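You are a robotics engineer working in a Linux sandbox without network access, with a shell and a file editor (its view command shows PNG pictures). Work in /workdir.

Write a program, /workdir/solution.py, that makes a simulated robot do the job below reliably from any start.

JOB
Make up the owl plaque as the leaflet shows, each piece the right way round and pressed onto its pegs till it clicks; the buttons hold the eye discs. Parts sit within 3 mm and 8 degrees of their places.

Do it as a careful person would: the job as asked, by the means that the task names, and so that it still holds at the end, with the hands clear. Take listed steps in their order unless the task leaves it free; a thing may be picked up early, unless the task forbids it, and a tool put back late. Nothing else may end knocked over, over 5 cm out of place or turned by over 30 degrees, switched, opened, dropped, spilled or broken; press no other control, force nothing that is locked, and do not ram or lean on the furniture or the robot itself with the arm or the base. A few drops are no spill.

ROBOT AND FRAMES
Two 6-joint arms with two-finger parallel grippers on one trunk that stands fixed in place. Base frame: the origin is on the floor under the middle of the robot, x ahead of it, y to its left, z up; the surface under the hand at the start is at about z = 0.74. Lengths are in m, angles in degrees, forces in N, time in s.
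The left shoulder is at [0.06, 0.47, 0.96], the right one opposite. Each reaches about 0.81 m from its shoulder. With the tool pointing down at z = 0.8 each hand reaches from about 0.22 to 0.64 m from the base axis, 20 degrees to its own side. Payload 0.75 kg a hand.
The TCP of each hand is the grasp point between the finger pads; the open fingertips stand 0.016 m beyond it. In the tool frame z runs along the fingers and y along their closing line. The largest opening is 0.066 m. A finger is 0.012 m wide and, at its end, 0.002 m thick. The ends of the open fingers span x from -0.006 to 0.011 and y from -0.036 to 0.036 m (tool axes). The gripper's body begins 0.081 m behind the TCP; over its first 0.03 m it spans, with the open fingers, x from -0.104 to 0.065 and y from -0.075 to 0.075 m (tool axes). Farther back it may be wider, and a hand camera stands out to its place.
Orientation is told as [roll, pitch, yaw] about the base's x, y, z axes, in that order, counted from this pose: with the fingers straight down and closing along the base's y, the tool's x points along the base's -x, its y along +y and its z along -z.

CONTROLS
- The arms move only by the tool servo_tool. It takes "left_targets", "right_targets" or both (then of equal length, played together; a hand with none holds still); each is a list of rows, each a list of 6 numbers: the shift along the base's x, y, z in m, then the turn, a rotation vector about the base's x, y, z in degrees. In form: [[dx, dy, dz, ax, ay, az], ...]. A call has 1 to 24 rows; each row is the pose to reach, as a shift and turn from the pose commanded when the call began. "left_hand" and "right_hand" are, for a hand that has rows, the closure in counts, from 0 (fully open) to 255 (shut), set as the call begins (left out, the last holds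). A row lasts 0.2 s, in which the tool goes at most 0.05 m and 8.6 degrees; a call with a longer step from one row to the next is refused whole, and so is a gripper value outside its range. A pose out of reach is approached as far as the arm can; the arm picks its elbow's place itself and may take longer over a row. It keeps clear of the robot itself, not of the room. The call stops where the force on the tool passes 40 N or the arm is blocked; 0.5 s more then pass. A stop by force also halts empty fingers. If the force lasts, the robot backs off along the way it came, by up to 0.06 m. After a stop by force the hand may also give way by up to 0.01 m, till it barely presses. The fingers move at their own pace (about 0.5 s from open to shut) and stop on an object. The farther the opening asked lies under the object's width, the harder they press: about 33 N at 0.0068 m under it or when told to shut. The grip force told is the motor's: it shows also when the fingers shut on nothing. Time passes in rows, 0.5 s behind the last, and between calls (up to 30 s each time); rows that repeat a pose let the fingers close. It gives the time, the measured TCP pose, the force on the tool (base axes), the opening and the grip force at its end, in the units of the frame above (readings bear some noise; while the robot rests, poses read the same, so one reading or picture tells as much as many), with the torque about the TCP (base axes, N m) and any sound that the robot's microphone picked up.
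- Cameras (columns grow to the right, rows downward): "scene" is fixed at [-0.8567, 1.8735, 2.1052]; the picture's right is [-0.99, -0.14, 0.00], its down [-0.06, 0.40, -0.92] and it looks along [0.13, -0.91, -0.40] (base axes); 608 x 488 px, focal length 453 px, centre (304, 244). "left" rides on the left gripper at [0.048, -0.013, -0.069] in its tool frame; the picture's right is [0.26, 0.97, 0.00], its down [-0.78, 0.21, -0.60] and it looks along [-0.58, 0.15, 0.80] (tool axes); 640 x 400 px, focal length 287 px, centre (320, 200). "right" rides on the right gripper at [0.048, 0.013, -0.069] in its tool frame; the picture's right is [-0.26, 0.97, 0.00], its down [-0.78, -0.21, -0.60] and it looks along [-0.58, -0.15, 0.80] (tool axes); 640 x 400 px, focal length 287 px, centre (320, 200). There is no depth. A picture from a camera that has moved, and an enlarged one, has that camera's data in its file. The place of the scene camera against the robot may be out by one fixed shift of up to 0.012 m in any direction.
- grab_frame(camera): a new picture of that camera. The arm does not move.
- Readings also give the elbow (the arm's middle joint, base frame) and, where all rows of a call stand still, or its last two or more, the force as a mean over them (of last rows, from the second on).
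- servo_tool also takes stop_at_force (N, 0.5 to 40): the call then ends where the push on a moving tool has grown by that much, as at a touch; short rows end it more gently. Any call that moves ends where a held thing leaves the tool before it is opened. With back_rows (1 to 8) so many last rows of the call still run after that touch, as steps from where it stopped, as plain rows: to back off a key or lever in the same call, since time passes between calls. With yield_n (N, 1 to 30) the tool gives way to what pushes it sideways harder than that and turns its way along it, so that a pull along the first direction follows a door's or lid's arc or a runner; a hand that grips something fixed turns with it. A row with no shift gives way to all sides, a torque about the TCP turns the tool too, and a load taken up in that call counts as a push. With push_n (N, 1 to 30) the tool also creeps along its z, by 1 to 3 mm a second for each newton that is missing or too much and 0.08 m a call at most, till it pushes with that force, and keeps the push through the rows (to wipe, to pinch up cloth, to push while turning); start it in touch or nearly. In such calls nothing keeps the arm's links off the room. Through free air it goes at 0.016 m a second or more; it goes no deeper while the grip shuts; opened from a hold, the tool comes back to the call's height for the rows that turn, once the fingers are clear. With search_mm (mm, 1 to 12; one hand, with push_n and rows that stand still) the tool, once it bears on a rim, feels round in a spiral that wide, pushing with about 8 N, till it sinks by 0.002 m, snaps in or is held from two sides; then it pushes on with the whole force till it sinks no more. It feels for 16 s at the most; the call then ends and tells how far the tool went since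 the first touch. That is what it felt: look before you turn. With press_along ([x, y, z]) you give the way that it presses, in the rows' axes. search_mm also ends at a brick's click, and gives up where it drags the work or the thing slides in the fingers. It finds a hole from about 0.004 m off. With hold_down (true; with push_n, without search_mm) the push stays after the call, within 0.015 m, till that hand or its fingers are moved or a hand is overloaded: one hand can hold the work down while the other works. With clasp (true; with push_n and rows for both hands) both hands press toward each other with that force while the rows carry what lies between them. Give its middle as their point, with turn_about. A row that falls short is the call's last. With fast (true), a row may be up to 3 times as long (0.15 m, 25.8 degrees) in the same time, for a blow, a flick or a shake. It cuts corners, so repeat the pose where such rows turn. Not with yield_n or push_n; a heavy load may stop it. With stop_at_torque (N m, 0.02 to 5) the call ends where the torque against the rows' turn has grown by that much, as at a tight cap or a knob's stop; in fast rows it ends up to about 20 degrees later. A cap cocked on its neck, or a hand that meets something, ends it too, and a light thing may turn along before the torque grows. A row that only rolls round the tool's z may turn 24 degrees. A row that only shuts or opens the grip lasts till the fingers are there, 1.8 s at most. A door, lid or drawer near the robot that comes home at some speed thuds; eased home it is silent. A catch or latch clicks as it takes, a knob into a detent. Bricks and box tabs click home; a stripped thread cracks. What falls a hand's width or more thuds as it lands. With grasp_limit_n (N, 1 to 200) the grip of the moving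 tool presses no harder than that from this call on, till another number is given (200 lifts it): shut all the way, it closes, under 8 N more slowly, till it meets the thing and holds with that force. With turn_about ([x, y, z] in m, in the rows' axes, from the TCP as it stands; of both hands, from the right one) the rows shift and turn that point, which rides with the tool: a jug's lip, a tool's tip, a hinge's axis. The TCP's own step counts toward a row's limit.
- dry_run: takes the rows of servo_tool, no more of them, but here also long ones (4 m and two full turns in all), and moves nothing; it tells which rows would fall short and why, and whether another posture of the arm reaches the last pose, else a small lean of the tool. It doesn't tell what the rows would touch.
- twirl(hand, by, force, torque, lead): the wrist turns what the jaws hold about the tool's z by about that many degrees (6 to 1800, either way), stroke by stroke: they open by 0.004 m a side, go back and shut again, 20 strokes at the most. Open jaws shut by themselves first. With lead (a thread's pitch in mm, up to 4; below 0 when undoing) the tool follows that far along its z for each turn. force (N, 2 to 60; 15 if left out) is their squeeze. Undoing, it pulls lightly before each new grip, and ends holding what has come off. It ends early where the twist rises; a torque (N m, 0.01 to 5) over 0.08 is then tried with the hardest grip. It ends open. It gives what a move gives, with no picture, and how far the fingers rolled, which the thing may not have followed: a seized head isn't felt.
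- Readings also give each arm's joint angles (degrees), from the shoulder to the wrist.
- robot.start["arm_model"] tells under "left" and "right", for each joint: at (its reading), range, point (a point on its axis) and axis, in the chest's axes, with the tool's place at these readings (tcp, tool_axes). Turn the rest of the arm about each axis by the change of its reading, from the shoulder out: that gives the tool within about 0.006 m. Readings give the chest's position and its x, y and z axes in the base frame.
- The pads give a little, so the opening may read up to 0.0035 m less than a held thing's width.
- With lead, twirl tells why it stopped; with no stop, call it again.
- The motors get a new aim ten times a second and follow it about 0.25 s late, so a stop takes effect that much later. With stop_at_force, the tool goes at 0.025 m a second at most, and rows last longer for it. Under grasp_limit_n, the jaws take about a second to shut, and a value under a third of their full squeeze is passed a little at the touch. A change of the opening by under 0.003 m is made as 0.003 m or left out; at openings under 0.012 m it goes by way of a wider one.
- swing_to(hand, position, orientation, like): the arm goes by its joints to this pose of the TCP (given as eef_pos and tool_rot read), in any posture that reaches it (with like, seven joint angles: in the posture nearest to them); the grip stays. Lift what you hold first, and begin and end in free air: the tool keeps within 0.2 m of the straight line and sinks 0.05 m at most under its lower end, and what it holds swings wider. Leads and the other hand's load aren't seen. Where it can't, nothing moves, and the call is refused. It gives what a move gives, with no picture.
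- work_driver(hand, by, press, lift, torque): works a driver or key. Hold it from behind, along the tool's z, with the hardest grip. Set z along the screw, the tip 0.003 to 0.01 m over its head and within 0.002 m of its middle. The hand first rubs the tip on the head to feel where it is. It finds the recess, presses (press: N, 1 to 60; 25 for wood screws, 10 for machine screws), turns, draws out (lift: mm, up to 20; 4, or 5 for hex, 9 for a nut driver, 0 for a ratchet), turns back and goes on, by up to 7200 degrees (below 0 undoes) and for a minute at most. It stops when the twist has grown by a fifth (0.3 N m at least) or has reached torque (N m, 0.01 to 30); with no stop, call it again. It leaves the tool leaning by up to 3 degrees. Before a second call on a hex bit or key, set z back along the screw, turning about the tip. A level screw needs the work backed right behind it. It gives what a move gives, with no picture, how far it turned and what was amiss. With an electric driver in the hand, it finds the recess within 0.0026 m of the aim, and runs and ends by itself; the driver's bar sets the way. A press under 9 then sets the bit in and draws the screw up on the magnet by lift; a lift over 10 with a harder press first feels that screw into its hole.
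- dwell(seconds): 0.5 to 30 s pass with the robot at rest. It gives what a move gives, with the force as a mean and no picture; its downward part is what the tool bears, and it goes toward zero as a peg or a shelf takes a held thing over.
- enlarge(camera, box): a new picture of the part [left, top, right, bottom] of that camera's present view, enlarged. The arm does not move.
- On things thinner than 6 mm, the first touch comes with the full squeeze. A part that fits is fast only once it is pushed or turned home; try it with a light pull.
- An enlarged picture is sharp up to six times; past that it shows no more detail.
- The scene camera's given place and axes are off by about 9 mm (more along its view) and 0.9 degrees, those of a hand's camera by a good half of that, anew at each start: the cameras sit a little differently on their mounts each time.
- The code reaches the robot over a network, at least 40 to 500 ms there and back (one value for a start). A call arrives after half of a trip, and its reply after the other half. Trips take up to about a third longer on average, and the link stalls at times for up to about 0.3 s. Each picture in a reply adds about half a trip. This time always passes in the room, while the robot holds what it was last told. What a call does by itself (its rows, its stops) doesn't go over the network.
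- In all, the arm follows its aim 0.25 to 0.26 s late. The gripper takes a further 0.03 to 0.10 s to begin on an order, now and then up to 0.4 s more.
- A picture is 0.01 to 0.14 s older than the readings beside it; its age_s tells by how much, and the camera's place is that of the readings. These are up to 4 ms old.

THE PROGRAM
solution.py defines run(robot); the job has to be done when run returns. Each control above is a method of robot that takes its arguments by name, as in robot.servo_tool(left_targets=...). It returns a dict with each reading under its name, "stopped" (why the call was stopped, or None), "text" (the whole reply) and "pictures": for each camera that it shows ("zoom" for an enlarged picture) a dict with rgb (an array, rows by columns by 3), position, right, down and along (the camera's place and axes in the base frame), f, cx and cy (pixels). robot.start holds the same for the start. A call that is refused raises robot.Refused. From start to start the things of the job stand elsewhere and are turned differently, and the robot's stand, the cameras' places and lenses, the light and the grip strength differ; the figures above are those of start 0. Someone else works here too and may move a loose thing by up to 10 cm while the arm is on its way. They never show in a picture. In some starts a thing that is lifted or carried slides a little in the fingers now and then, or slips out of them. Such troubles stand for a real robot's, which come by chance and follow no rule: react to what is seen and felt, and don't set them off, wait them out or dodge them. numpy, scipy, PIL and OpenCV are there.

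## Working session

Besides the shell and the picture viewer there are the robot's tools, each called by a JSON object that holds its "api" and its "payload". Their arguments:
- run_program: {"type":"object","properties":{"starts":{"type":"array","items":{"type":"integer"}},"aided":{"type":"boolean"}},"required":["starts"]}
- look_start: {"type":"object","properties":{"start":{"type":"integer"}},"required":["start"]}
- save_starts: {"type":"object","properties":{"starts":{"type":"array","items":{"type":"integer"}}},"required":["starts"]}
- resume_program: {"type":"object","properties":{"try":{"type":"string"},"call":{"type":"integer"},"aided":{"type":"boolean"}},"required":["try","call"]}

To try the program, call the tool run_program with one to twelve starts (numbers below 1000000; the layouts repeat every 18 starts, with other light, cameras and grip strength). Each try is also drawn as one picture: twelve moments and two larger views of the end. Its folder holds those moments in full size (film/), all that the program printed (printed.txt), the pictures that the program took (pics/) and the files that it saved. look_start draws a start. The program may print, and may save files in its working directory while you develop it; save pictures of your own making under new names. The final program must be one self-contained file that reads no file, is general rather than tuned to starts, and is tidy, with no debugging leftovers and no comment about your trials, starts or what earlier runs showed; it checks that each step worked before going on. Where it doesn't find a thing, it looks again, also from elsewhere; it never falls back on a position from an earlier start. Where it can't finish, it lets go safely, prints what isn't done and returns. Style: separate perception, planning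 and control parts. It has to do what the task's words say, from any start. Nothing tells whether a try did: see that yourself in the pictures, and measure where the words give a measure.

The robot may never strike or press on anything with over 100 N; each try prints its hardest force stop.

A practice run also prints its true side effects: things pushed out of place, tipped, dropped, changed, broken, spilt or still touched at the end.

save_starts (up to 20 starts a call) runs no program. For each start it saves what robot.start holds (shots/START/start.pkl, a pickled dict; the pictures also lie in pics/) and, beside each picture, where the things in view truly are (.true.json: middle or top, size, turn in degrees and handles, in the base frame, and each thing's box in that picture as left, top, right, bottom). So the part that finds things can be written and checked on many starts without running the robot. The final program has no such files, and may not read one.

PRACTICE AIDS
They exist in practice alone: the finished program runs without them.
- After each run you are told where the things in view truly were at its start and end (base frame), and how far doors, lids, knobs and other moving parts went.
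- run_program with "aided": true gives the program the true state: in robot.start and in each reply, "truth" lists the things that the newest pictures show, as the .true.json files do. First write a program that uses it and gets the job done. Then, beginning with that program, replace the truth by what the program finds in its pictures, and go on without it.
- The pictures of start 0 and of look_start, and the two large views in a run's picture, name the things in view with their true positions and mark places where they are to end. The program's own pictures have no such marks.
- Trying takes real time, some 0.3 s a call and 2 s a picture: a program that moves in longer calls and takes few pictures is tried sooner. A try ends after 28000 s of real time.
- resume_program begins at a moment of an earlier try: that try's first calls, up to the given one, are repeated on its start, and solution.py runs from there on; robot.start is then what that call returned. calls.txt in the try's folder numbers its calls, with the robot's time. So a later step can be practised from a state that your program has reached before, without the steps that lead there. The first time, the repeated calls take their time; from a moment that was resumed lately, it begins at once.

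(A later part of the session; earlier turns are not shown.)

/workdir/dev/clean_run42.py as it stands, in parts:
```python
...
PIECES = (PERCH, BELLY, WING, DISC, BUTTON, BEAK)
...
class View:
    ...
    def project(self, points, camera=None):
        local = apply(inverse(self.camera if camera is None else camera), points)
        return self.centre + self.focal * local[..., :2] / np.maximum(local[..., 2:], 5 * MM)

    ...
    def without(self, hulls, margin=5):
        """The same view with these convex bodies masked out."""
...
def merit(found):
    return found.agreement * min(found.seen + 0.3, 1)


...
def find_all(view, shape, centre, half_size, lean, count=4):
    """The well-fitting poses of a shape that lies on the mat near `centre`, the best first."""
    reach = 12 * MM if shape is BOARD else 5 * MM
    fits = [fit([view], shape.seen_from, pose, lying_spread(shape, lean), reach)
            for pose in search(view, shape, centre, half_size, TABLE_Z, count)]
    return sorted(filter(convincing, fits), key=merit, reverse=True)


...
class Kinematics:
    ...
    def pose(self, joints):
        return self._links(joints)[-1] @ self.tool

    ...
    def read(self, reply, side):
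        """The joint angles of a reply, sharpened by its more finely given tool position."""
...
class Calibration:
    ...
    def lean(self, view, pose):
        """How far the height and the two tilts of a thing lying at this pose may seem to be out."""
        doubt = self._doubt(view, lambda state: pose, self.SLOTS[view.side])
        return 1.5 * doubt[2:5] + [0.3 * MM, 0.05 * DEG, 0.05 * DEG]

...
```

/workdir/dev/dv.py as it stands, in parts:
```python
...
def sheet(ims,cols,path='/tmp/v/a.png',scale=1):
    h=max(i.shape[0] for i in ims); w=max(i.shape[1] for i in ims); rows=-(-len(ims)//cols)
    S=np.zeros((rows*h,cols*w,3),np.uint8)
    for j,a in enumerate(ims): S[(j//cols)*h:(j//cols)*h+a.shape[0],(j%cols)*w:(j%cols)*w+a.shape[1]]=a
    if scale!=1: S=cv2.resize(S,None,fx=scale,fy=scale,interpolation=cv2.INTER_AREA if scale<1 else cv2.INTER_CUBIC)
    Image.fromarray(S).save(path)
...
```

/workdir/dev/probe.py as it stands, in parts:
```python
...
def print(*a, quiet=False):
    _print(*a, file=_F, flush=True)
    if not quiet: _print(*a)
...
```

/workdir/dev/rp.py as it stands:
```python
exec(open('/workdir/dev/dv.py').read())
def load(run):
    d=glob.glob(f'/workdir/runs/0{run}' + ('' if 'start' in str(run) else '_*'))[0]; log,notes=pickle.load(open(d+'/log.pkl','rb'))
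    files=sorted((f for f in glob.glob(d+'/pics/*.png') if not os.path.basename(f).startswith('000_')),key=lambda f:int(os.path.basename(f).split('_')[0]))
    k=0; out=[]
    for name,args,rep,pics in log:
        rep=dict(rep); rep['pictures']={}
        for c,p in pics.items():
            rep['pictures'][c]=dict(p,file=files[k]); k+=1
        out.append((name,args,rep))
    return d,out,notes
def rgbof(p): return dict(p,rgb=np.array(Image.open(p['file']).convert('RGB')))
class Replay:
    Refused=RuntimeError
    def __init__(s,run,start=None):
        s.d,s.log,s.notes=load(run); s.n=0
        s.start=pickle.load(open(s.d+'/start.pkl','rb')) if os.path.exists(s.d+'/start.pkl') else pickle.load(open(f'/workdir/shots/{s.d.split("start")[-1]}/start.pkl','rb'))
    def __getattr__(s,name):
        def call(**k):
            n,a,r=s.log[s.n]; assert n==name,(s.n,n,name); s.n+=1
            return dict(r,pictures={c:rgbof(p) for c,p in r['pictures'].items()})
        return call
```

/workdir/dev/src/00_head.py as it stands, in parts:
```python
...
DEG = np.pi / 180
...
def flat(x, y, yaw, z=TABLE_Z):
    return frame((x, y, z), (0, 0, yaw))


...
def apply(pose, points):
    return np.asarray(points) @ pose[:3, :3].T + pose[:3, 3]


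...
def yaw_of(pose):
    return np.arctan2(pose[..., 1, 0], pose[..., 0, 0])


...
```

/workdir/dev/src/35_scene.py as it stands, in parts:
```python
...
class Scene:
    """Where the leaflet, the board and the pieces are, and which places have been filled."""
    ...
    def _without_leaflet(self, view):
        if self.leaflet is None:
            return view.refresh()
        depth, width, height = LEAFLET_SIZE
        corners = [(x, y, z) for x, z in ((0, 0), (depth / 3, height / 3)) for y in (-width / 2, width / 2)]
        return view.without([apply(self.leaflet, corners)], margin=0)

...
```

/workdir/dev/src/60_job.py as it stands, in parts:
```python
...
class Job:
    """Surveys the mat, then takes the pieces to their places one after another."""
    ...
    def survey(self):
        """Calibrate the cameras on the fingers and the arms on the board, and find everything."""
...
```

{"api": "run_program", "payload": {"starts": [96,97,98,99,100,101,102,103,104,105]}}

```text
start 96: the program ran to its end; ended at 891 s after 638 calls; force stops 0; side effects: none; picture: runs/043_start96/film.png
truly, at the start (base frame, m): owl back board middle [0.495, -0.121, 0.753], turned -82.0 degrees; eye disc middle [0.603, 0.197, 0.745], turned -33.0 degrees; eye disc middle [0.515, -0.314, 0.745], turned -113.0 degrees; owl perch middle [0.379, -0.294, 0.745], turned 131.0 degrees; owl belly middle [0.477, 0.185, 0.745], turned 9.0 degrees; owl beak middle [0.415, 0.055, 0.745], turned -64.0 degrees; owl wing middle [0.349, 0.175, 0.745], turned 10.0 degrees; owl wing middle [0.407, -0.404, 0.745], turned -134.0 degrees; eye button middle [0.584, -0.317, 0.745], turned -118.0 degrees; eye button middle [0.607, -0.419, 0.745], turned 151.0 degrees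; bead box middle [0.288, 0.385, 0.749], turned -82.0 degrees
truly, at the end (base frame, m): owl back board middle [0.508, -0.113, 0.753], turned -82.0 degrees; eye disc middle [0.567, -0.137, 0.754], turned 34.0 degrees; eye disc middle [0.558, -0.075, 0.754], turned 133.0 degrees; owl perch middle [0.411, -0.127, 0.755], turned -82.0 degrees; owl belly middle [0.47, -0.118, 0.755], turned -83.0 degrees; owl beak middle [0.526, -0.111, 0.755], turned -83.0 degrees; owl wing middle [0.471, -0.067, 0.755], turned -82.0 degrees; owl wing middle [0.485, -0.168, 0.755], turned -82.0 degrees; eye button middle [0.558, -0.075, 0.765], turned -53.0 degrees; eye button middle [0.567, -0.136, 0.765], turned 117.0 degrees; pink mailer right inner wall middle [0.316, 0.476, 0.741], turned to 0.0 degrees (shut 90.0, open 0.0); bead box middle [0.288, 0.385, 0.749], turned -82.0 degrees; pink mailer right wall top middle [0.316, 0.51, 0.741], turned to 0.0 degrees (shut 90.0, open 0.0); pink mailer right outer wall middle [0.316, 0.545, 0.741], turned to -0.0 degrees (shut 90.0, open 0.0); pink mailer right front ear middle [0.226, 0.554, 0.741], turned to -0.0 degrees (shut 90.0, open 0.0); ribbon reel middle [0.438, 0.435, 0.749], turned -110.0 degrees
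truly, parts that move: pink mailer right inner wall turns from 90 (shut) to 0 (open) degrees: 0 at the start, 0 to 0 on the way, 0 at the end; pink mailer right wall top turns from 90 (shut) to 0 (open) degrees: 0 at the start, 0 to 0 on the way, 0 at the end; pink mailer right outer wall turns from 90 (shut) to 0 (open) degrees: -0 at the start, -0 to -0 on the way, -0 at the end; pink mailer right front ear turns from 90 (shut) to 0 (open) degrees: -0 at the start, -0 to -0 on the way, -0 at the end; pink mailer right back ear turns from 90 (shut) to 0 (open) degrees: 0 at the start, 0 to 0 on the way, 0 at the end; pink mailer right lid wing turns from 90 (shut) to 0 (open) degrees: 0 at the start, 0 to 0 on the way, 0 at the end; pink mailer front wall turns from 90 (shut) to 0 (open) degrees: 0 at the start, 0 to 0 on the way, 0 at the end; pink mailer lid turns from 90 (shut) to 0 (open) degrees: -0 at the start, -0 to -0 on the way, -0 at the end
Trying again: the belly is not seen where it was.
The owl plaque is made up.

start 97: the program ran to its end; ended at 591 s after 465 calls; force stops 0; side effects: none; picture: runs/043_start97/film.png
truly, at the start (base frame, m): owl back board middle [0.375, -0.07, 0.753], turned -86.0 degrees; eye disc middle [0.582, 0.22, 0.745], turned 133.0 degrees; eye disc middle [0.422, -0.252, 0.745], turned 5.0 degrees; owl belly middle [0.376, 0.085, 0.745], turned -24.0 degrees; owl beak middle [0.498, 0.081, 0.745], turned 158.0 degrees; owl wing middle [0.406, 0.177, 0.745], turned 96.0 degrees; owl wing middle [0.433, -0.318, 0.745], turned 104.0 degrees; eye button middle [0.479, -0.242, 0.745], turned -85.0 degrees; owl leaflet middle [0.653, -0.098, 0.873], turned -93.0 degrees; bead box middle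 [0.238, 0.435, 0.749], turned -82.0 degrees
truly, at the end (base frame, m): owl back board middle [0.38, -0.066, 0.753], turned -85.0 degrees; eye disc middle [0.431, -0.03, 0.754], turned 27.0 degrees; eye disc middle [0.437, -0.092, 0.754], turned -9.0 degrees; owl perch middle [0.282, -0.075, 0.755], turned -85.0 degrees; owl belly middle [0.342, -0.069, 0.755], turned -85.0 degrees; owl beak middle [0.398, -0.064, 0.755], turned -85.0 degrees; owl wing middle [0.345, -0.018, 0.755], turned -85.0 degrees; owl wing middle [0.354, -0.12, 0.755], turned -85.0 degrees; eye button middle [0.437, -0.092, 0.765], turned -71.0 degrees; eye button middle [0.432, -0.03, 0.765], turned -60.0 degrees; pink mailer right inner wall middle [0.266, 0.526, 0.741], turned to 0.0 degrees (shut 90.0, open 0.0); ribbon reel middle [0.388, 0.485, 0.749], turned -110.0 degrees; pink mailer right outer wall middle [0.266, 0.595, 0.741], turned to -0.0 degrees (shut 90.0, open 0.0); pink mailer right back ear middle [0.355, 0.604, 0.741], turned to 0.0 degrees (shut 90.0, open 0.0); pink mailer right front ear middle [0.176, 0.604, 0.741], turned to -0.0 degrees (shut 90.0, open 0.0); pink mailer right lid wing middle [0.446, 0.615, 0.741], turned to 0.0 degrees (shut 90.0, open 0.0)
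truly, parts that move: pink mailer right inner wall turns from 90 (shut) to 0 (open) degrees: 0 at the start, 0 to 0 on the way, 0 at the end; pink mailer right outer wall turns from 90 (shut) to 0 (open) degrees: -0 at the start, -0 to -0 on the way, -0 at the end; pink mailer right back ear turns from 90 (shut) to 0 (open) degrees: 0 at the start, 0 to 0 on the way, 0 at the end; pink mailer right front ear turns from 90 (shut) to 0 (open) degrees: -0 at the start, -0 to -0 on the way, -0 at the end; pink mailer right lid wing turns from 90 (shut) to 0 (open) degrees: 0 at the start, 0 to 0 on the way, 0 at the end; pink mailer right wall top turns from 90 (shut) to 0 (open) degrees: 0 at the start, 0 to 0 on the way, 0 at the end; pink mailer back wall turns from 90 (shut) to 0 (open) degrees: -0 at the start, -0 to -0 on the way, -0 at the end; pink mailer lid turns from 90 (shut) to 0 (open) degrees: -0 at the start, -0 to -0 on the way, -0 at the end
The owl plaque is made up.

start 98: the program ran to its end; ended at 632 s after 500 calls; force stops 0; side effects: none; picture: runs/043_start98/film.png
truly, at the start (base frame, m): owl back board middle [0.446, -0.03, 0.753], turned -90.0 degrees; eye disc middle [0.464, -0.165, 0.745], turned -123.0 degrees; eye disc middle [0.493, -0.353, 0.745], turned 168.0 degrees; owl perch middle [0.344, -0.245, 0.745], turned -51.0 degrees; owl belly middle [0.358, 0.123, 0.745], turned -49.0 degrees; owl beak middle [0.382, 0.248, 0.745], turned -25.0 degrees; owl wing middle [0.474, 0.195, 0.745], turned 21.0 degrees; owl wing middle [0.421, -0.375, 0.745], turned -7.0 degrees; eye button middle [0.372, -0.146, 0.745], turned -70.0 degrees; eye button middle [0.444, -0.271, 0.745], turned -12.0 degrees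; bead box middle [0.288, 0.485, 0.749], turned -82.0 degrees; owl leaflet middle [0.703, -0.086, 0.873], turned -97.0 degrees
truly, at the end (base frame, m): owl back board middle [0.452, -0.025, 0.753], turned -88.0 degrees; eye disc middle [0.505, 0.008, 0.754], turned -1.0 degrees; eye disc middle [0.508, -0.054, 0.754], turned 10.0 degrees; owl perch middle [0.353, -0.029, 0.755], turned -88.0 degrees; owl belly middle [0.413, -0.026, 0.755], turned -88.0 degrees; owl beak middle [0.47, -0.024, 0.755], turned -87.0 degrees; owl wing middle [0.419, 0.025, 0.755], turned -88.0 degrees; owl wing middle [0.423, -0.077, 0.755], turned -88.0 degrees; eye button middle [0.508, -0.054, 0.765], turned 91.0 degrees; eye button middle [0.505, 0.008, 0.765], turned -171.0 degrees; bead box middle [0.288, 0.485, 0.749], turned -82.0 degrees; owl leaflet middle [0.703, -0.086, 0.873], turned -97.0 degrees
truly, parts that move: pink mailer right inner wall turns from 90 (shut) to 0 (open) degrees: 0 at the start, 0 to 0 on the way, 0 at the end; pink mailer right lid wing turns from 90 (shut) to 0 (open) degrees: 0 at the start, 0 to 0 on the way, 0 at the end; pink mailer lid turns from 90 (shut) to 0 (open) degrees: -0 at the start, -0 to -0 on the way, -0 at the end; pink mailer right wall top turns from 90 (shut) to 0 (open) degrees: 0 at the start, 0 to 0 on the way, 0 at the end; pink mailer right outer wall turns from 90 (shut) to 0 (open) degrees: -0 at the start, -0 to -0 on the way, -0 at the end; pink mailer right back ear turns from 90 (shut) to 0 (open) degrees: 0 at the start, 0 to 0 on the way, 0 at the end
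The owl plaque is made up.

start 99: the program ran to its end; ended at 770 s after 656 calls; force stops 0; side effects: none; picture: runs/043_start99/film.png
truly, at the start (base frame, m): owl back board middle [0.339, -0.002, 0.753], turned -100.0 degrees; eye disc middle [0.446, 0.148, 0.745], turned 40.0 degrees; eye disc middle [0.321, -0.2, 0.745], turned 151.0 degrees; owl perch middle [0.279, -0.312, 0.745], turned -163.0 degrees; owl belly middle [0.326, 0.211, 0.745], turned 97.0 degrees; owl beak middle [0.39, 0.307, 0.745], turned 162.0 degrees; owl wing middle [0.458, 0.215, 0.745], turned 90.0 degrees; owl wing middle [0.518, -0.246, 0.745], turned 98.0 degrees; eye button middle [0.498, 0.022, 0.745], turned -17.0 degrees; eye button middle [0.539, -0.171, 0.745], turned -142.0 degrees; owl leaflet middle [0.626, 0.118, 0.873], turned -90.0 degrees; ribbon reel middle [0.338, 0.585, 0.749], turned -110.0 degrees
truly, at the end (base frame, m): owl back board middle [0.377, -0.002, 0.753], turned -104.0 degrees; eye disc middle [0.438, 0.015, 0.754], turned -74.0 degrees; eye disc middle [0.423, -0.046, 0.754], turned -3.0 degrees; owl perch middle [0.282, 0.022, 0.755], turned -104.0 degrees; owl belly middle [0.34, 0.007, 0.755], turned -105.0 degrees; owl beak middle [0.395, -0.006, 0.755], turned -105.0 degrees; owl wing middle [0.36, 0.055, 0.755], turned -104.0 degrees; owl wing middle [0.336, -0.044, 0.755], turned -104.0 degrees; eye button middle [0.438, 0.015, 0.765], turned -18.0 degrees; eye button middle [0.423, -0.045, 0.765], turned -116.0 degrees; ribbon reel middle [0.338, 0.585, 0.749], turned -110.0 degrees; pink mailer right inner wall middle [0.216, 0.626, 0.741], turned to 0.0 degrees (shut 90.0, open 0.0); pink mailer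 right wall top middle [0.216, 0.66, 0.741], turned to 0.0 degrees (shut 90.0, open 0.0); pink mailer right back ear middle [0.305, 0.704, 0.741], turned to 0.0 degrees (shut 90.0, open 0.0); pink mailer right outer wall middle [0.216, 0.695, 0.741], turned to -0.0 degrees (shut 90.0, open 0.0); owl leaflet middle [0.626, 0.118, 0.873], turned -90.0 degrees
truly, parts that move: pink mailer right inner wall turns from 90 (shut) to 0 (open) degrees: 0 at the start, 0 to 0 on the way, 0 at the end; pink mailer right wall top turns from 90 (shut) to 0 (open) degrees: 0 at the start, 0 to 0 on the way, 0 at the end; pink mailer right back ear turns from 90 (shut) to 0 (open) degrees: 0 at the start, 0 to 0 on the way, 0 at the end; pink mailer right outer wall turns from 90 (shut) to 0 (open) degrees: -0 at the start, -0 to -0 on the way, -0 at the end; pink mailer right lid wing turns from 90 (shut) to 0 (open) degrees: 0 at the start, 0 to 0 on the way, 0 at the end; pink mailer right front ear turns from 90 (shut) to 0 (open) degrees: -0 at the start, -0 to -0 on the way, -0 at the end; pink mailer back wall turns from 90 (shut) to 0 (open) degrees: -0 at the start, -0 to -0 on the way, -0 at the end
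Trying again: the wing does not go onto its pegs.
The owl plaque is made up.

start 100: the program ran to its end; ended at 266 s after 139 calls; force stops 0; side effects: none; picture: runs/043_start100/film.png
truly, at the start (base frame, m): owl back board middle [0.396, -0.13, 0.753], turned -90.0 degrees; eye disc middle [0.453, 0.073, 0.745], turned -121.0 degrees; eye disc middle [0.288, -0.436, 0.745], turned -31.0 degrees; owl perch middle [0.479, -0.372, 0.745], turned -171.0 degrees; owl belly middle [0.263, 0.058, 0.745], turned 32.0 degrees; owl beak middle [0.548, -0.131, 0.745], turned 34.0 degrees; owl wing middle [0.586, 0.149, 0.745], turned 143.0 degrees; owl wing middle [0.29, -0.267, 0.745], turned 110.0 degrees; eye button middle [0.393, -0.26, 0.745], turned 82.0 degrees; eye button middle [0.471, -0.251, 0.745], turned 61.0 degrees
truly, at the end (base frame, m): owl back board middle [0.398, -0.129, 0.753], turned -90.0 degrees; eye disc middle [0.453, 0.073, 0.745], turned -121.0 degrees; eye disc middle [0.288, -0.436, 0.745], turned -31.0 degrees; owl perch middle [0.3, -0.128, 0.755], turned -90.0 degrees; owl belly middle [0.263, 0.058, 0.745], turned 32.0 degrees; owl beak middle [0.548, -0.131, 0.745], turned 34.0 degrees; owl wing middle [0.586, 0.149, 0.745], turned 143.0 degrees; owl wing middle [0.29, -0.267, 0.745], turned 110.0 degrees; eye button middle [0.393, -0.26, 0.745], turned 82.0 degrees; eye button middle [0.471, -0.251, 0.745], turned 61.0 degrees; pink mailer right inner wall middle [0.266, 0.476, 0.741], turned to 0.0 degrees (shut 90.0, open 0.0); pink mailer right wall top middle [0.266, 0.51, 0.741], turned to 0.0 degrees (shut 90.0, open 0.0); ribbon reel middle [0.388, 0.435, 0.749], turned -110.0 degrees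; bead box middle [0.238, 0.385, 0.749], turned -82.0 degrees; pink mailer right outer wall middle [0.266, 0.545, 0.741], turned to -0.0 degrees (shut 90.0, open 0.0); pink mailer right back ear middle [0.355, 0.554, 0.741], turned to 0.0 degrees (shut 90.0, open 0.0)
truly, parts that move: pink mailer right inner wall turns from 90 (shut) to 0 (open) degrees: 0 at the start, 0 to 0 on the way, 0 at the end; pink mailer right wall top turns from 90 (shut) to 0 (open) degrees: 0 at the start, 0 to 0 on the way, 0 at the end; pink mailer right outer wall turns from 90 (shut) to 0 (open) degrees: -0 at the start, -0 to -0 on the way, -0 at the end; pink mailer right back ear turns from 90 (shut) to 0 (open) degrees: 0 at the start, 0 to 0 on the way, 0 at the end; pink mailer right front ear turns from 90 (shut) to 0 (open) degrees: -0 at the start, -0 to -0 on the way, -0 at the end; pink mailer right lid wing turns from 90 (shut) to 0 (open) degrees: 0 at the start, 0 to 0 on the way, 0 at the end; pink mailer back wall turns from 90 (shut) to 0 (open) degrees: -0 at the start, -0 to -0 on the way, -0 at the end
Trying again: the perch is not seen where it was.
Trying again: neither arm can take the belly to its place.
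Trying again: neither arm can take the belly to its place.
Trying again: neither arm can take the belly to its place.
Trying again: neither arm can take the belly to its place.
Trying again: neither arm can take the belly to its place.
Trying again: neither arm can take the belly to its place.
Trying again: neither arm can take the belly to its place.
Trying again: neither arm can take the belly to its place.
Trying again: neither arm can take the belly to its place.
Trying again: neither arm can take the belly to its place.
Trying again: neither arm can take the belly to its place.
Trying again: neither arm can take the belly to its place.
Giving up: too many tries have failed.
Not done: belly, beak, wing, wing, eye disc, eye disc, eye button, eye button, final check.

start 101: the program ran to its end; ended at 687 s after 622 calls; force stops 0; side effects: none; picture: runs/043_start101/film.png
truly, at the start (base frame, m): owl back board middle [0.41, -0.027, 0.753], turned 105.0 degrees; eye disc middle [0.582, -0.229, 0.745], turned 80.0 degrees; eye disc middle [0.326, -0.249, 0.745], turned -157.0 degrees; owl perch middle [0.382, -0.375, 0.745], turned 50.0 degrees; owl belly middle [0.484, 0.209, 0.745], turned 84.0 degrees; owl beak middle [0.397, 0.23, 0.745], turned 127.0 degrees; owl wing middle [0.566, 0.145, 0.745], turned 13.0 degrees; owl wing middle [0.486, -0.288, 0.745], turned -159.0 degrees; eye button middle [0.585, -0.091, 0.745], turned -30.0 degrees; eye button middle [0.411, -0.259, 0.745], turned -84.0 degrees; bead box middle [0.288, 0.435, 0.749], turned -82.0 degrees; ribbon reel middle [0.438, 0.485, 0.749], turned -110.0 degrees; owl leaflet middle [0.732, -0.08, 0.873], turned -90.0 degrees; pink mailer right inner wall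 middle [0.315, 0.526, 0.741], turned to 0.0 degrees (shut 90.0, open 0.0)
truly, at the end (base frame, m): owl back board middle [0.428, -0.023, 0.753], turned 105.0 degrees; eye disc middle [0.367, -0.007, 0.754], turned 94.0 degrees; eye disc middle [0.383, -0.067, 0.754], turned -144.0 degrees; owl perch middle [0.523, 0.002, 0.755], turned 105.0 degrees; owl belly middle [0.465, -0.013, 0.755], turned 105.0 degrees; owl beak middle [0.41, -0.027, 0.755], turned 104.0 degrees; owl wing middle [0.444, 0.034, 0.755], turned 105.0 degrees; owl wing middle [0.47, -0.064, 0.755], turned 105.0 degrees; eye button middle [0.367, -0.007, 0.765], turned -52.0 degrees; eye button middle [0.383, -0.067, 0.765], turned -69.0 degrees; pink mailer right inner wall middle [0.315, 0.526, 0.741], turned to 0.0 degrees (shut 90.0, open 0.0); pink mailer right wall top middle [0.315, 0.56, 0.741], turned to 0.0 degrees (shut 90.0, open 0.0); ribbon reel middle [0.438, 0.485, 0.749], turned -110.0 degrees; pink mailer right outer wall middle [0.315, 0.595, 0.741], turned to -0.0 degrees (shut 90.0, open 0.0); pink mailer right front ear middle [0.226, 0.604, 0.741], turned to -0.0 degrees (shut 90.0, open 0.0); pink mailer right back ear middle [0.404, 0.604, 0.741], turned to 0.0 degrees (shut 90.0, open 0.0)
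truly, parts that move: pink mailer right inner wall turns from 90 (shut) to 0 (open) degrees: 0 at the start, 0 to 0 on the way, 0 at the end; pink mailer right wall top turns from 90 (shut) to 0 (open) degrees: 0 at the start, 0 to 0 on the way, 0 at the end; pink mailer right outer wall turns from 90 (shut) to 0 (open) degrees: -0 at the start, -0 to -0 on the way, -0 at the end; pink mailer right front ear turns from 90 (shut) to 0 (open) degrees: -0 at the start, -0 to -0 on the way, -0 at the end; pink mailer right back ear turns from 90 (shut) to 0 (open) degrees: 0 at the start, 0 to 0 on the way, 0 at the end; pink mailer right lid wing turns from 90 (shut) to 0 (open) degrees: 0 at the start, 0 to 0 on the way, 0 at the end; pink mailer back wall turns from 90 (shut) to 0 (open) degrees: -0 at the start, -0 to -0 on the way, -0 at the end; pink mailer front wall turns from 90 (shut) to 0 (open) degrees: 0 at the start, 0 to 0 on the way, 0 at the end
Trying again: the belly does not go onto its pegs.
The owl plaque is made up.

start 102: the program ran to its end; ended at 624 s after 487 calls; force stops 0; side effects: none; picture: runs/043_start102/film.png
truly, at the start (base frame, m): owl back board middle [0.361, -0.096, 0.753], turned -81.0 degrees; eye disc middle [0.452, 0.059, 0.745], turned 95.0 degrees; eye disc middle [0.45, -0.242, 0.745], turned -56.0 degrees; owl belly middle [0.349, 0.12, 0.745], turned 129.0 degrees; owl beak middle [0.508, 0.044, 0.745], turned 12.0 degrees; owl wing middle [0.485, 0.199, 0.745], turned -33.0 degrees; owl wing middle [0.492, -0.357, 0.745], turned -148.0 degrees; eye button middle [0.37, -0.358, 0.745], turned -14.0 degrees; owl leaflet middle [0.668, -0.077, 0.873], turned -91.0 degrees
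truly, at the end (base frame, m): owl back board middle [0.385, -0.151, 0.753], turned -80.0 degrees; eye disc middle [0.433, -0.111, 0.754], turned 65.0 degrees; eye disc middle [0.443, -0.172, 0.754], turned -86.0 degrees; owl perch middle [0.288, -0.168, 0.755], turned 100.0 degrees; owl belly middle [0.347, -0.158, 0.755], turned -80.0 degrees; owl beak middle [0.402, -0.148, 0.755], turned -80.0 degrees; owl wing middle [0.363, -0.206, 0.755], turned -80.0 degrees; owl wing middle [0.346, -0.106, 0.755], turned -80.0 degrees; eye button middle [0.433, -0.111, 0.765], turned 16.0 degrees; eye button middle [0.444, -0.172, 0.765], turned -95.0 degrees; pink mailer right inner wall middle [0.266, 0.526, 0.741], turned to 0.0 degrees (shut 90.0, open 0.0); ribbon reel middle [0.388, 0.485, 0.749], turned -110.0 degrees; pink mailer right outer wall middle [0.266, 0.595, 0.741], turned to -0.0 degrees (shut 90.0, open 0.0); pink mailer right back ear middle [0.355, 0.604, 0.741], turned to 0.0 degrees (shut 90.0, open 0.0); pink mailer right front ear middle [0.176, 0.604, 0.741], turned to -0.0 degrees (shut 90.0, open 0.0); pink mailer right lid wing middle [0.446, 0.615, 0.741], turned to 0.0 degrees (shut 90.0, open 0.0)
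truly, parts that move: pink mailer right inner wall turns from 90 (shut) to 0 (open) degrees: 0 at the start, 0 to 0 on the way, 0 at the end; pink mailer right outer wall turns from 90 (shut) to 0 (open) degrees: -0 at the start, -0 to -0 on the way, -0 at the end; pink mailer right back ear turns from 90 (shut) to 0 (open) degrees: 0 at the start, 0 to 0 on the way, 0 at the end; pink mailer right front ear turns from 90 (shut) to 0 (open) degrees: -0 at the start, -0 to -0 on the way, -0 at the end; pink mailer right lid wing turns from 90 (shut) to 0 (open) degrees: 0 at the start, 0 to 0 on the way, 0 at the end; pink mailer right wall top turns from 90 (shut) to 0 (open) degrees: 0 at the start, 0 to 0 on the way, 0 at the end; pink mailer back wall turns from 90 (shut) to 0 (open) degrees: -0 at the start, -0 to -0 on the way, -0 at the end; pink mailer lid turns from 90 (shut) to 0 (open) degrees: -0 at the start, -0 to -0 on the way, -0 at the end
The owl plaque is made up.

start 103: the program ran to its end; ended at 731 s after 497 calls; force stops 0; side effects: none; picture: runs/043_start103/film.png
truly, at the start (base frame, m): owl back board middle [0.383, -0.112, 0.753], turned 111.0 degrees; eye disc middle [0.442, 0.044, 0.745], turned -113.0 degrees; eye disc middle [0.377, -0.364, 0.745], turned 154.0 degrees; owl perch middle [0.303, -0.41, 0.745], turned 73.0 degrees; owl belly middle [0.27, 0.075, 0.745], turned -61.0 degrees; owl beak middle [0.299, 0.158, 0.745], turned -36.0 degrees; owl wing middle [0.42, 0.136, 0.745], turned -124.0 degrees; owl wing middle [0.469, -0.325, 0.745], turned 8.0 degrees; eye button middle [0.381, -0.451, 0.745], turned -56.0 degrees; owl leaflet middle [0.632, -0.13, 0.873], turned -90.0 degrees
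truly, at the end (base frame, m): owl back board middle [0.39, -0.106, 0.753], turned 111.0 degrees; eye disc middle [0.328, -0.097, 0.754], turned -112.0 degrees; eye disc middle [0.35, -0.154, 0.754], turned 174.0 degrees; owl perch middle [0.482, -0.071, 0.755], turned -69.0 degrees; owl belly middle [0.426, -0.093, 0.755], turned 111.0 degrees; owl beak middle [0.373, -0.112, 0.755], turned 112.0 degrees; owl wing middle [0.401, -0.048, 0.755], turned 111.0 degrees; owl wing middle [0.437, -0.143, 0.755], turned 111.0 degrees; eye button middle [0.328, -0.097, 0.765], turned 4.0 degrees; eye button middle [0.35, -0.154, 0.765], turned 31.0 degrees; ribbon reel middle [0.338, 0.435, 0.749], turned -110.0 degrees; pink mailer right inner wall middle [0.216, 0.476, 0.741], turned to 0.0 degrees (shut 90.0, open 0.0); pink mailer right back ear middle [0.305, 0.554, 0.741], turned to 0.0 degrees (shut 90.0, open 0.0); pink mailer right outer wall middle [0.216, 0.545, 0.741], turned to -0.0 degrees (shut 90.0, open 0.0); bead box middle [0.188, 0.385, 0.749], turned -82.0 degrees; pink mailer right lid wing middle [0.396, 0.565, 0.741], turned to 0.0 degrees (shut 90.0, open 0.0)
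truly, parts that move: pink mailer right inner wall turns from 90 (shut) to 0 (open) degrees: 0 at the start, 0 to 0 on the way, 0 at the end; pink mailer right back ear turns from 90 (shut) to 0 (open) degrees: 0 at the start, 0 to 0 on the way, 0 at the end; pink mailer right outer wall turns from 90 (shut) to 0 (open) degrees: -0 at the start, -0 to -0 on the way, -0 at the end; pink mailer right lid wing turns from 90 (shut) to 0 (open) degrees: 0 at the start, 0 to 0 on the way, 0 at the end; pink mailer back wall turns from 90 (shut) to 0 (open) degrees: -0 at the start, -0 to -0 on the way, -0 at the end; pink mailer right wall top turns from 90 (shut) to 0 (open) degrees: 0 at the start, 0 to 0 on the way, 0 at the end; pink mailer lid turns from 90 (shut) to 0 (open) degrees: -0 at the start, -0 to -0 on the way, -0 at the end; pink mailer front wall turns from 90 (shut) to 0 (open) degrees: 0 at the start, 0 to 0 on the way, 0 at the end
The owl plaque is made up.

start 104: the program ran to its end; ended at 766 s after 497 calls; force stops 0; side effects: none; picture: runs/043_start104/film.png
truly, at the start (base frame, m): owl back board middle [0.416, 0.055, 0.753], turned -86.0 degrees; eye disc middle [0.354, 0.331, 0.745], turned 165.0 degrees; eye disc middle [0.337, -0.251, 0.745], turned -29.0 degrees; owl perch middle [0.409, -0.124, 0.745], turned 83.0 degrees; owl belly middle [0.595, 0.348, 0.745], turned 154.0 degrees; owl beak middle [0.396, 0.245, 0.745], turned 152.0 degrees; owl wing middle [0.472, 0.211, 0.745], turned 14.0 degrees; owl wing middle [0.661, -0.226, 0.745], turned 73.0 degrees; eye button middle [0.491, -0.138, 0.745], turned -112.0 degrees; eye button middle [0.481, -0.207, 0.745], turned -6.0 degrees; owl leaflet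 middle [0.682, 0.07, 0.873], turned -90.0 degrees
truly, at the end (base frame, m): owl back board middle [0.423, 0.056, 0.753], turned -87.0 degrees; eye disc middle [0.477, 0.09, 0.754], turned -72.0 degrees; eye disc middle [0.479, 0.028, 0.754], turned 174.0 degrees; owl perch middle [0.325, 0.051, 0.755], turned -87.0 degrees; owl belly middle [0.385, 0.054, 0.755], turned -87.0 degrees; owl beak middle [0.441, 0.057, 0.755], turned -87.0 degrees; owl wing middle [0.39, 0.105, 0.755], turned -87.0 degrees; owl wing middle [0.395, 0.003, 0.755], turned -87.0 degrees; eye button middle [0.479, 0.028, 0.765], turned -149.0 degrees; eye button middle [0.476, 0.089, 0.765], turned 37.0 degrees; bead box middle [0.238, 0.585, 0.749], turned -82.0 degrees; ribbon reel middle [0.388, 0.635, 0.749], turned -110.0 degrees; pink mailer right inner wall middle [0.266, 0.676, 0.741], turned to 0.0 degrees (shut 90.0, open 0.0); pink mailer right wall top middle [0.266, 0.71, 0.741], turned to 0.0 degrees (shut 90.0, open 0.0); large cotton reel middle [0.353, -0.745, 0.761], turned 90.0 degrees; large cotton reel middle [0.268, -0.75, 0.761], turned 90.0 degrees
truly, parts that move: pink mailer right inner wall turns from 90 (shut) to 0 (open) degrees: 0 at the start, 0 to 0 on the way, 0 at the end; pink mailer right wall top turns from 90 (shut) to 0 (open) degrees: 0 at the start, 0 to 0 on the way, 0 at the end; pink mailer right outer wall turns from 90 (shut) to 0 (open) degrees: -0 at the start, -0 to -0 on the way, -0 at the end; pink mailer right back ear turns from 90 (shut) to 0 (open) degrees: 0 at the start, 0 to 0 on the way, 0 at the end; pink mailer right front ear turns from 90 (shut) to 0 (open) degrees: -0 at the start, -0 to -0 on the way, -0 at the end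; pink mailer right lid wing turns from 90 (shut) to 0 (open) degrees: 0 at the start, 0 to 0 on the way, 0 at the end
The owl plaque is made up.
Traceback (most recent call last):
  File "solution.py", line 2068, in _main
    try: body(_R)
         ~~~~^^^^
  File "solution.py", line 2096, in _body
    j.look_over('right', [(0.30, -j.scene.board[1, 3], 0.95, 0, 10)])
    ~~~~~~~~~~~^^^^^^^^^^^^^^^^^^^^^^^^^^^^^^^^^^^^^^^^^^^^^^^^^^^^^^
  File "solution.py", line 1638, in look_over
    return self.look_from([self.posture(side, *lookout) for lookout in lookouts])
                           ~~~~~~~~~~~~^^^^^^^^^^^^^^^^
  File "solution.py", line 1585, in posture
    return self.planner.joints_for(side, viewpoint((x, y * mirror, z), yaw * mirror * DEG, lean * DEG, 0))
           ~~~~~~~~~~~~~~~~~~~~~~~^^^^^^^^^^^^^^^^^^^^^^^^^^^^^^^^^^^^^^^^^^^^^^^^^^^^^^^^^^^^^^^^^^^^^^^^
  File "solution.py", line 1180, in joints_for
    raise Trouble(f"a pose is out of the {side} arm's reach")
<run_path>.Trouble: a pose is out of the right arm's reach

start 105: the program ran to its end; ended at 750 s after 472 calls; force stops 0; side effects: none; picture: runs/043_start105/film.png
truly, at the start (base frame, m): owl back board middle [0.303, -0.156, 0.753], turned -82.0 degrees; eye disc middle [0.295, 0.139, 0.745], turned 108.0 degrees; eye disc middle [0.372, -0.326, 0.745], turned -37.0 degrees; owl belly middle [0.404, 0.023, 0.745], turned -168.0 degrees; owl beak middle [0.563, 0.084, 0.745], turned 93.0 degrees; owl wing middle [0.285, 0.041, 0.745], turned -79.0 degrees; owl wing middle [0.388, -0.459, 0.745], turned 89.0 degrees; eye button middle [0.375, -0.394, 0.745], turned -40.0 degrees; eye button middle [0.288, -0.45, 0.745], turned 11.0 degrees; owl leaflet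 middle [0.61, -0.19, 0.873], turned -86.0 degrees
truly, at the end (base frame, m): owl back board middle [0.31, -0.144, 0.753], turned -82.0 degrees; eye disc middle [0.36, -0.106, 0.754], turned 96.0 degrees; eye disc middle [0.369, -0.167, 0.754], turned -28.0 degrees; owl perch middle [0.213, -0.159, 0.755], turned -82.0 degrees; owl belly middle [0.272, -0.15, 0.755], turned -82.0 degrees; owl beak middle [0.328, -0.142, 0.755], turned -82.0 degrees; owl wing middle [0.273, -0.098, 0.755], turned -82.0 degrees; owl wing middle [0.287, -0.199, 0.755], turned -82.0 degrees; eye button middle [0.36, -0.106, 0.765], turned -12.0 degrees; eye button middle [0.369, -0.167, 0.765], turned 58.0 degrees; ribbon reel middle [0.338, 0.435, 0.749], turned -110.0 degrees; pink mailer right inner wall middle [0.216, 0.476, 0.741], turned to 0.0 degrees (shut 90.0, open 0.0); pink mailer right back ear middle [0.305, 0.554, 0.741], turned to 0.0 degrees (shut 90.0, open 0.0); pink mailer right outer wall middle [0.216, 0.545, 0.741], turned to -0.0 degrees (shut 90.0, open 0.0); pink mailer right lid wing middle [0.396, 0.565, 0.741], turned to 0.0 degrees (shut 90.0, open 0.0); owl leaflet middle [0.61, -0.19, 0.873], turned -86.0 degrees
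truly, parts that move: pink mailer right inner wall turns from 90 (shut) to 0 (open) degrees: 0 at the start, 0 to 0 on the way, 0 at the end; pink mailer right back ear turns from 90 (shut) to 0 (open) degrees: 0 at the start, 0 to 0 on the way, 0 at the end; pink mailer right outer wall turns from 90 (shut) to 0 (open) degrees: -0 at the start, -0 to -0 on the way, -0 at the end; pink mailer right lid wing turns from 90 (shut) to 0 (open) degrees: 0 at the start, 0 to 0 on the way, 0 at the end; pink mailer back wall turns from 90 (shut) to 0 (open) degrees: -0 at the start, -0 to -0 on the way, -0 at the end; pink mailer right wall top turns from 90 (shut) to 0 (open) degrees: 0 at the start, 0 to 0 on the way, 0 at the end; pink mailer lid turns from 90 (shut) to 0 (open) degrees: -0 at the start, -0 to -0 on the way, -0 at the end; pink mailer tuck flap turns from 90 (shut) to 0 (open) degrees: -0 at the start, -0 to -0 on the way, -0 at the end
The owl plaque is made up.
```

```bash
cd /workdir; grep -vE "bear|grip" runs/043_start100/log.txt | cut -c1-900 | head -60
```

```text
[4] board False (0.0000 0.0000 0.7400 yaw 0.0 tilt 0.0)  tipz 237.4
[6] board False (0.0000 0.0000 0.7400 yaw 0.0 tilt 0.0)  tipz 222.5
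[8] board True (0.3897 -0.1267 0.7400 yaw -1.3 tilt 0.0) seen 0.44 agr 0.97 tipz 261.3
[11] board True (0.3934 -0.1280 0.7400 yaw 0.7 tilt 0.0) seen 0.57 agr 0.98 tipz 238.9
[13] board True (0.3896 -0.1305 0.7400 yaw 0.3 tilt 0.0) seen 0.25 agr 1.00 tipz 218.2
[15] board True (0.3915 -0.1285 0.7400 yaw 0.1 tilt 0.0) seen 0.96 agr 0.89 tipz 265.8
[17] board True (0.3909 -0.1289 0.7400 yaw 0.1 tilt 0.0) seen 0.64 agr 1.00 tipz 145.0
[20] board True (0.3896 -0.1295 0.7400 yaw 0.0 tilt 0.0) seen 0.55 agr 0.97 tipz 85.2
[23] board True (0.3904 -0.1289 0.7400 yaw 0.1 tilt 0.0) seen 0.57 agr 0.97 tipz 102.8
[25] board True (0.3906 -0.1290 0.7400 yaw 0.2 tilt 0.0) seen 0.55 agr 0.99 tipz 63.8
[26] stock [('wing', '(0.2926 -0.2667 0.7400 yaw -159.4 tilt 0.0)'), ('eye disc', '(0.4535 0.0731 0.7400 yaw -0.0 tilt 0.0)'), ('eye button', '(0.3953 -0.2595 0.7400 yaw -0.0 tilt 0.0)'), ('eye disc', '(0.2902 -0.4326 0.7400 yaw -0.0 tilt 0.0)'), ('wing', '(0.5873 0.1494 0.7400 yaw -128.2 tilt 0.0)'), ('eye button', '(0.4746 -0.2511 0.7400 yaw -0.0 tilt 0.0)'), ('beak', '(0.5505 -0.1299 0.7400 yaw 124.7 tilt 0.0)'), ('perch', '(0.4814 -0.3703 0.7400 yaw -170.9 tilt 0.0)'), ('belly', '(0.6214 -0.3230 0.7400 yaw -19.4 tilt 0.0)')] leaflet (0.5920 -0.1280 0.7400 yaw -0.5 tilt 0.0)
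[26] === MOVE perch right tilt 0 rock 0.0 cost 0.01  clock 59.5
[30] piece perch None  None  tipz 45.4
Trying again: the perch is not seen where it was.
[36] board True (0.3897 -0.1305 0.7400 yaw 0.5 tilt 0.0) seen 0.11 agr 0.99 tipz 143.5
[39] board False (0.3897 -0.1305 0.7400 yaw 0.5 tilt 0.0)  tipz 83.1
[42] board True (0.3896 -0.1304 0.7400 yaw 0.3 tilt 0.0) seen 0.92 agr 0.93 tipz 103.8
[44] board False (0.3896 -0.1304 0.7400 yaw 0.3 tilt 0.0)  tipz 62.7
[44] stock [('wing', '(0.2926 -0.2667 0.7400 yaw -159.4 tilt 0.0)'), ('eye disc', '(0.4535 0.0731 0.7400 yaw -0.0 tilt 0.0)'), ('eye button', '(0.3953 -0.2595 0.7400 yaw -0.0 tilt 0.0)'), ('eye disc', '(0.2902 -0.4326 0.7400 yaw -0.0 tilt 0.0)'), ('wing', '(0.5873 0.1494 0.7400 yaw -128.2 tilt 0.0)'), ('eye button', '(0.4746 -0.2511 0.7400 yaw -0.0 tilt 0.0)'), ('beak', '(0.5505 -0.1299 0.7400 yaw 124.7 tilt 0.0)'), ('belly', '(0.6214 -0.3230 0.7400 yaw -19.4 tilt 0.0)'), ('perch', '(0.4031 -0.4136 0.7400 yaw 6.4 tilt 0.0)')] leaflet (0.5920 -0.1280 0.7400 yaw -0.5 tilt 0.0)
[44] === MOVE perch right tilt 0 rock 0.0 cost 0.01  clock None
[47] piece perch (0.4019 -0.4129 0.7400 yaw 6.5 tilt 0.0)  [[-0.51, -0.57]] seen 0.75 agr 0.79 tipz 51.7
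[49] piece perch (0.4020 -0.4128 0.7400 yaw 6.5 tilt 0.0)  [[0.01, -0.01], [-0.53, -0.63]] seen 0.75 agr 0.74 tipz 15.7
[51] piece perch (0.4020 -0.4127 0.7400 yaw 6.5 tilt 0.0)  [[-0.0, -0.05], [-0.51, -0.61]] seen 0.77 agr 0.76 tipz 2.2
[55] held True [-0.07  0.09 -0.08  0.19  0.01 -0.04] 
[55] board True (0.3898 -0.1301 0.7400 yaw 0.2 tilt 0.0) seen 0.23 agr 1.00 tipz 47.2
[57] held True [-0.06  0.02 -0.08  0.03 -0.01 -0.02] 
[57] board True (0.3898 -0.1301 0.7400 yaw 0.2 tilt 0.0) seen 0.15 agr 0.99 tipz 24.2
[62] sink to 8.8 off [-1.41 -1.88 -8.78 -0.47  0.39  0.19] F [ 0.3  0.  13.7]
[65] held True [-0.13  0.05 -0.06  0.22  0.65 -0.1 ] 
[65] board True (0.3901 -0.1297 0.7400 yaw 0.0 tilt 0.0) seen 0.15 agr 0.97 tipz 26.7
[71] sink to 9.0 off [-0.88 -0.01 -8.96 -0.1   0.1   0.06] F [-2.1 -4.4 13.2]
[74] held True [-0.15  0.09 -0.06  0.3   0.93 -0.12] 
[74] board True (0.3902 -0.1297 0.7400 yaw 0.0 tilt 0.0) seen 0.25 agr 0.98 tipz 50.5
[76] held True [-0.14  0.03 -0.08  0.17  0.92 -0.08] 
[76] board True (0.3901 -0.1296 0.7400 yaw -0.0 tilt 0.0) seen 0.14 agr 0.98 tipz 26.0
[83] sink to 3.0 off [-0.79 -1.53 -2.97 -0.33  0.28 -0.01] F [ 0.2  2.5 13.1]
[83] THREADED perch bias [ 0.88  1.64  0.95  0.33 -0.28  0.01]
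[86] board True (0.3918 -0.1290 0.7400 yaw -0.1 tilt 0.0) seen 0.35 agr 0.80 tipz 50.5
[86] seated perch True
[86]    measure perch seen 0.73 agr 0.80 [ 0.06 -0.14  0.77 -0.12 -0.16  0.03]
[93] sink to 3.6 off [-1.18 -0.33 -3.64 -0.26  0.08  0.13] F [-2.4 -4.4  9.5]
  [98] servo_tool stopped=None ['heard: snap']
Trying again: neither arm can take the belly to its place.
Trying again: neither arm can take the belly to its place.
Trying again: neither arm can take the belly to its place.
Trying again: neither arm can take the belly to its place.
Trying again: neither arm can take the belly to its place.
Trying again: neither arm can take the belly to its place.
Trying again: neither arm can take the belly to its place.
Trying again: neither arm can take the belly to its place.
Trying again: neither arm can take the belly to its place.
Trying again: neither arm can take the belly to its place.
Trying again: neither arm can take the belly to its place.
Trying again: neither arm can take the belly to its place.
Giving up: too many tries have failed.
Not done: belly, beak, wing, wing, eye disc, eye disc, eye button, eye button, final check.
[139] board True (0.3911 -0.1287 0.7400 yaw -0.1 tilt 0.0) seen 0.78 agr 0.96 tipz 186.5
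```

```bash
cd /workdir && cat dev/at.py dev/st.py; for s in 96 97 98 99 101 102 103 104 105; do echo "# $s: $(awk '/grip 0.066/{n=0;s=""} /seated.*False/{s=s" "$3$4} /board/{n++} END{print n" views; misses:"s}' runs/043_start$s/log.txt)"; done
```

```text
# usage: at.py run src n1 n2 ... : replays and saves the state just before each call n is answered
import sys
exec(open('/workdir/dev/rp.py').read())
import glob as _g
exec(''.join(open(f).read() for f in sorted(_g.glob(f'/workdir/dev/{sys.argv[2]}/*.py'))))
run=sys.argv[1]; want=sorted(int(a) for a in sys.argv[3:])
class Stop(BaseException): pass
class R(Replay):
    def __getattr__(s,name):
        inner=Replay.__getattr__(s,name)
        def call(**k):
            n,a,r=s.log[s.n]
            if n!=name: raise s.Refused('replayed refusal')
            if s.n+1 in want:
                sc=job.scene; cal={a:b for a,b in job.calibration.__dict__.items() if a!='arms'}
                pickle.dump(dict(cal=cal,loose=[(t.shape.name,t.pose,t.upturned) for t in sc.loose],filled=[PLACES.index(p) for p in sc.filled],leaflet=sc.leaflet,bare=sc.bare_mat,side=job.hand.side,
                   held=sc.held and (sc.held.shape.name,sc.held.pose,sc.grasp,tuple(sc.pinch)),
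                   hands={k:{a:b for a,b in h.__dict__.items() if a not in('robot','calibration','arm')} for k,h in job.hands.items()}),open(f'/workdir/dev/data/other/at_{run}_{s.n+1}.pkl','wb'))
                if s.n+1==want[-1]: raise Stop
            return inner(**k)
        return call
r=R(run); job=Job(r)
try: job.run()
except Stop: print('saved',run,want)
exec(open('/workdir/dev/rp.py').read())
def state(run,n):
    r=Replay(run); job=Job(r); S=pickle.load(open(f'/workdir/dev/data/other/at_{run}_{n}.pkl','rb')); r.n=n-1
    job.calibration.__dict__.update(S['cal']); sc=job.scene; by={s.name:s for s in PIECES}
    sc.loose=[Thing(by[a],p,u) for a,p,u in S['loose']]; sc.leaflet=S['leaflet']; sc.bare_mat=S['bare']; sc.board_found=True; sc.filled=[PLACES[i] for i in S['filled']]; job.planner.leaflet_margin=8*MM
    for k,h in job.hands.items(): h.__dict__.update(S['hands'][k])
    if S['held']: a,p,g,pi=S['held']; sc.held,sc.grasp,sc.pinch=Thing(by[a],p),g,Pinch(*pi)
    job.hand=job.hands[S['side']]
    return job
def fm(T): return f'({T[0,3]:.4f} {T[1,3]:.4f} {T[2,3]:.4f} yaw {yaw_of(T)/DEG:.0f})'
def desc(m): return f"{m.piece.shape.name} {m.grip.side} yaw {(yaw_of(m.source)+m.grip.pinch.yaw)/DEG:.0f} tilt {m.grip.tilt/DEG:.0f} rock {m.grip.rock/MM} cost {m.cost:.2f} "+m.action+' '+fm(m.goal)
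# 96: 5 views; misses: perchFalse
# 97: 5 views; misses: perchFalse
# 98: 3 views; misses: eyebutton
# 99: 1 views; misses:
# 101: 3 views; misses: perchFalse wingFalse
# 102: 5 views; misses: perchFalse
# 103: 5 views; misses: eyedisc eyedisc eyebutton eyebutton
# 104: 5 views; misses: perchFalse
# 105: 5 views; misses: perchFalse
```

```bash
cd /workdir && cat dev/dv.py && cat > dev/stock.py <<'E'
import sys
exec(open('/workdir/dev/rp.py').read())
r=Replay(sys.argv[1]); job=Job(r); name=sys.argv[2]; shape={s.name:s for s in PIECES}[name]
class Stop(BaseException): pass
ims=[]
def ts(self,views):
    for i,view in enumerate(views):
        clear=self._without_leaflet(view.without([],margin=0)); lean=self.calibration.lean(clear,flat(*self.MIDDLE,0))
        for f in find_all(clear,shape,self.MIDDLE,self.HALF_SIZE,lean,3):
            print(i,f.pose[:3,3].round(3),'yaw %.0f'%(yaw_of(f.pose)/DEG),'seen %.2f agr %.2f merit %.2f'%(f.seen,f.agreement,merit(f)))
            im=np.uint8(np.clip(view.image*view.mat-8,0,255)); im[clear.hidden>0]=im[clear.hidden>0]//2+np.uint8([60,0,0])
            for q in view.project(apply(f.pose,shape.rim.points)): cv2.circle(im,tuple(int(v) for v in q),1,(0,255,255),-1)
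            cv2.putText(im,str(i),(5,20),0,.7,(255,255,0),2); ims.append(im)
    print('leaflet',self.leaflet[:3,3]); raise Stop
Scene.take_stock=ts
try: job.survey()
except Stop: sheet(ims,2)
E
python dev/stock.py 43_start100 belly
```

```text
import glob, pickle, json, time, sys, os
for _f in sorted(glob.glob('/workdir/dev/src/*.py')): exec(compile(open(_f).read(),_f,'exec'))
from PIL import Image
np.set_printoptions(precision=2,suppress=True,linewidth=190)
def campose(p):
    T=np.eye(4); T[:3,:3]=Rotation.from_matrix(np.array([p['right'],p['down'],p['along']]).T).as_matrix(); T[:3,3]=p['position']; return T
def toolpose(o,h):
    T=np.eye(4); T[:3,:3]=Rotation.from_euler('xyz',o[h+'_tool_rot'],degrees=True).as_matrix()@np.diag([-1.,1,-1]); T[:3,3]=o[h+'_eef_pos']; return T
def sheet(ims,cols,path='/tmp/v/a.png',scale=1):
    h=max(i.shape[0] for i in ims); w=max(i.shape[1] for i in ims); rows=-(-len(ims)//cols)
    S=np.zeros((rows*h,cols*w,3),np.uint8)
    for j,a in enumerate(ims): S[(j//cols)*h:(j//cols)*h+a.shape[0],(j%cols)*w:(j%cols)*w+a.shape[1]]=a
    if scale!=1: S=cv2.resize(S,None,fx=scale,fy=scale,interpolation=cv2.INTER_AREA if scale<1 else cv2.INTER_CUBIC)
    Image.fromarray(S).save(path)
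def draw(view,fits,k=1,mask=True):
    im=np.clip(view.image*view.mat-8,0,255); im=(255*(im/255)**.8).astype(np.uint8)
    if mask: im[cv2.morphologyEx(view.hidden,cv2.MORPH_GRADIENT,np.ones((2,2)))>0]=(0,0,255)
    im=cv2.resize(im,None,fx=k,fy=k,interpolation=cv2.INTER_CUBIC)
    for f in fits:
        if len(f.edges.points)==0: continue
        w=f.edges.weights/max(f.edges.weights.max(),1e-9)
        for p,a in zip(view.project(apply(f.pose,f.edges.points)),w):
            cv2.circle(im,tuple(int(v) for v in (p*k-.5)*16),16,(0,255,255) if a>.5 else (255,0,0),-1,cv2.LINE_AA,4)
    return im
4 [ 0.62 -0.32  0.74] yaw -19 seen 0.37 agr 0.60 merit 0.41
leaflet [ 0.59 -0.13  0.74]
```

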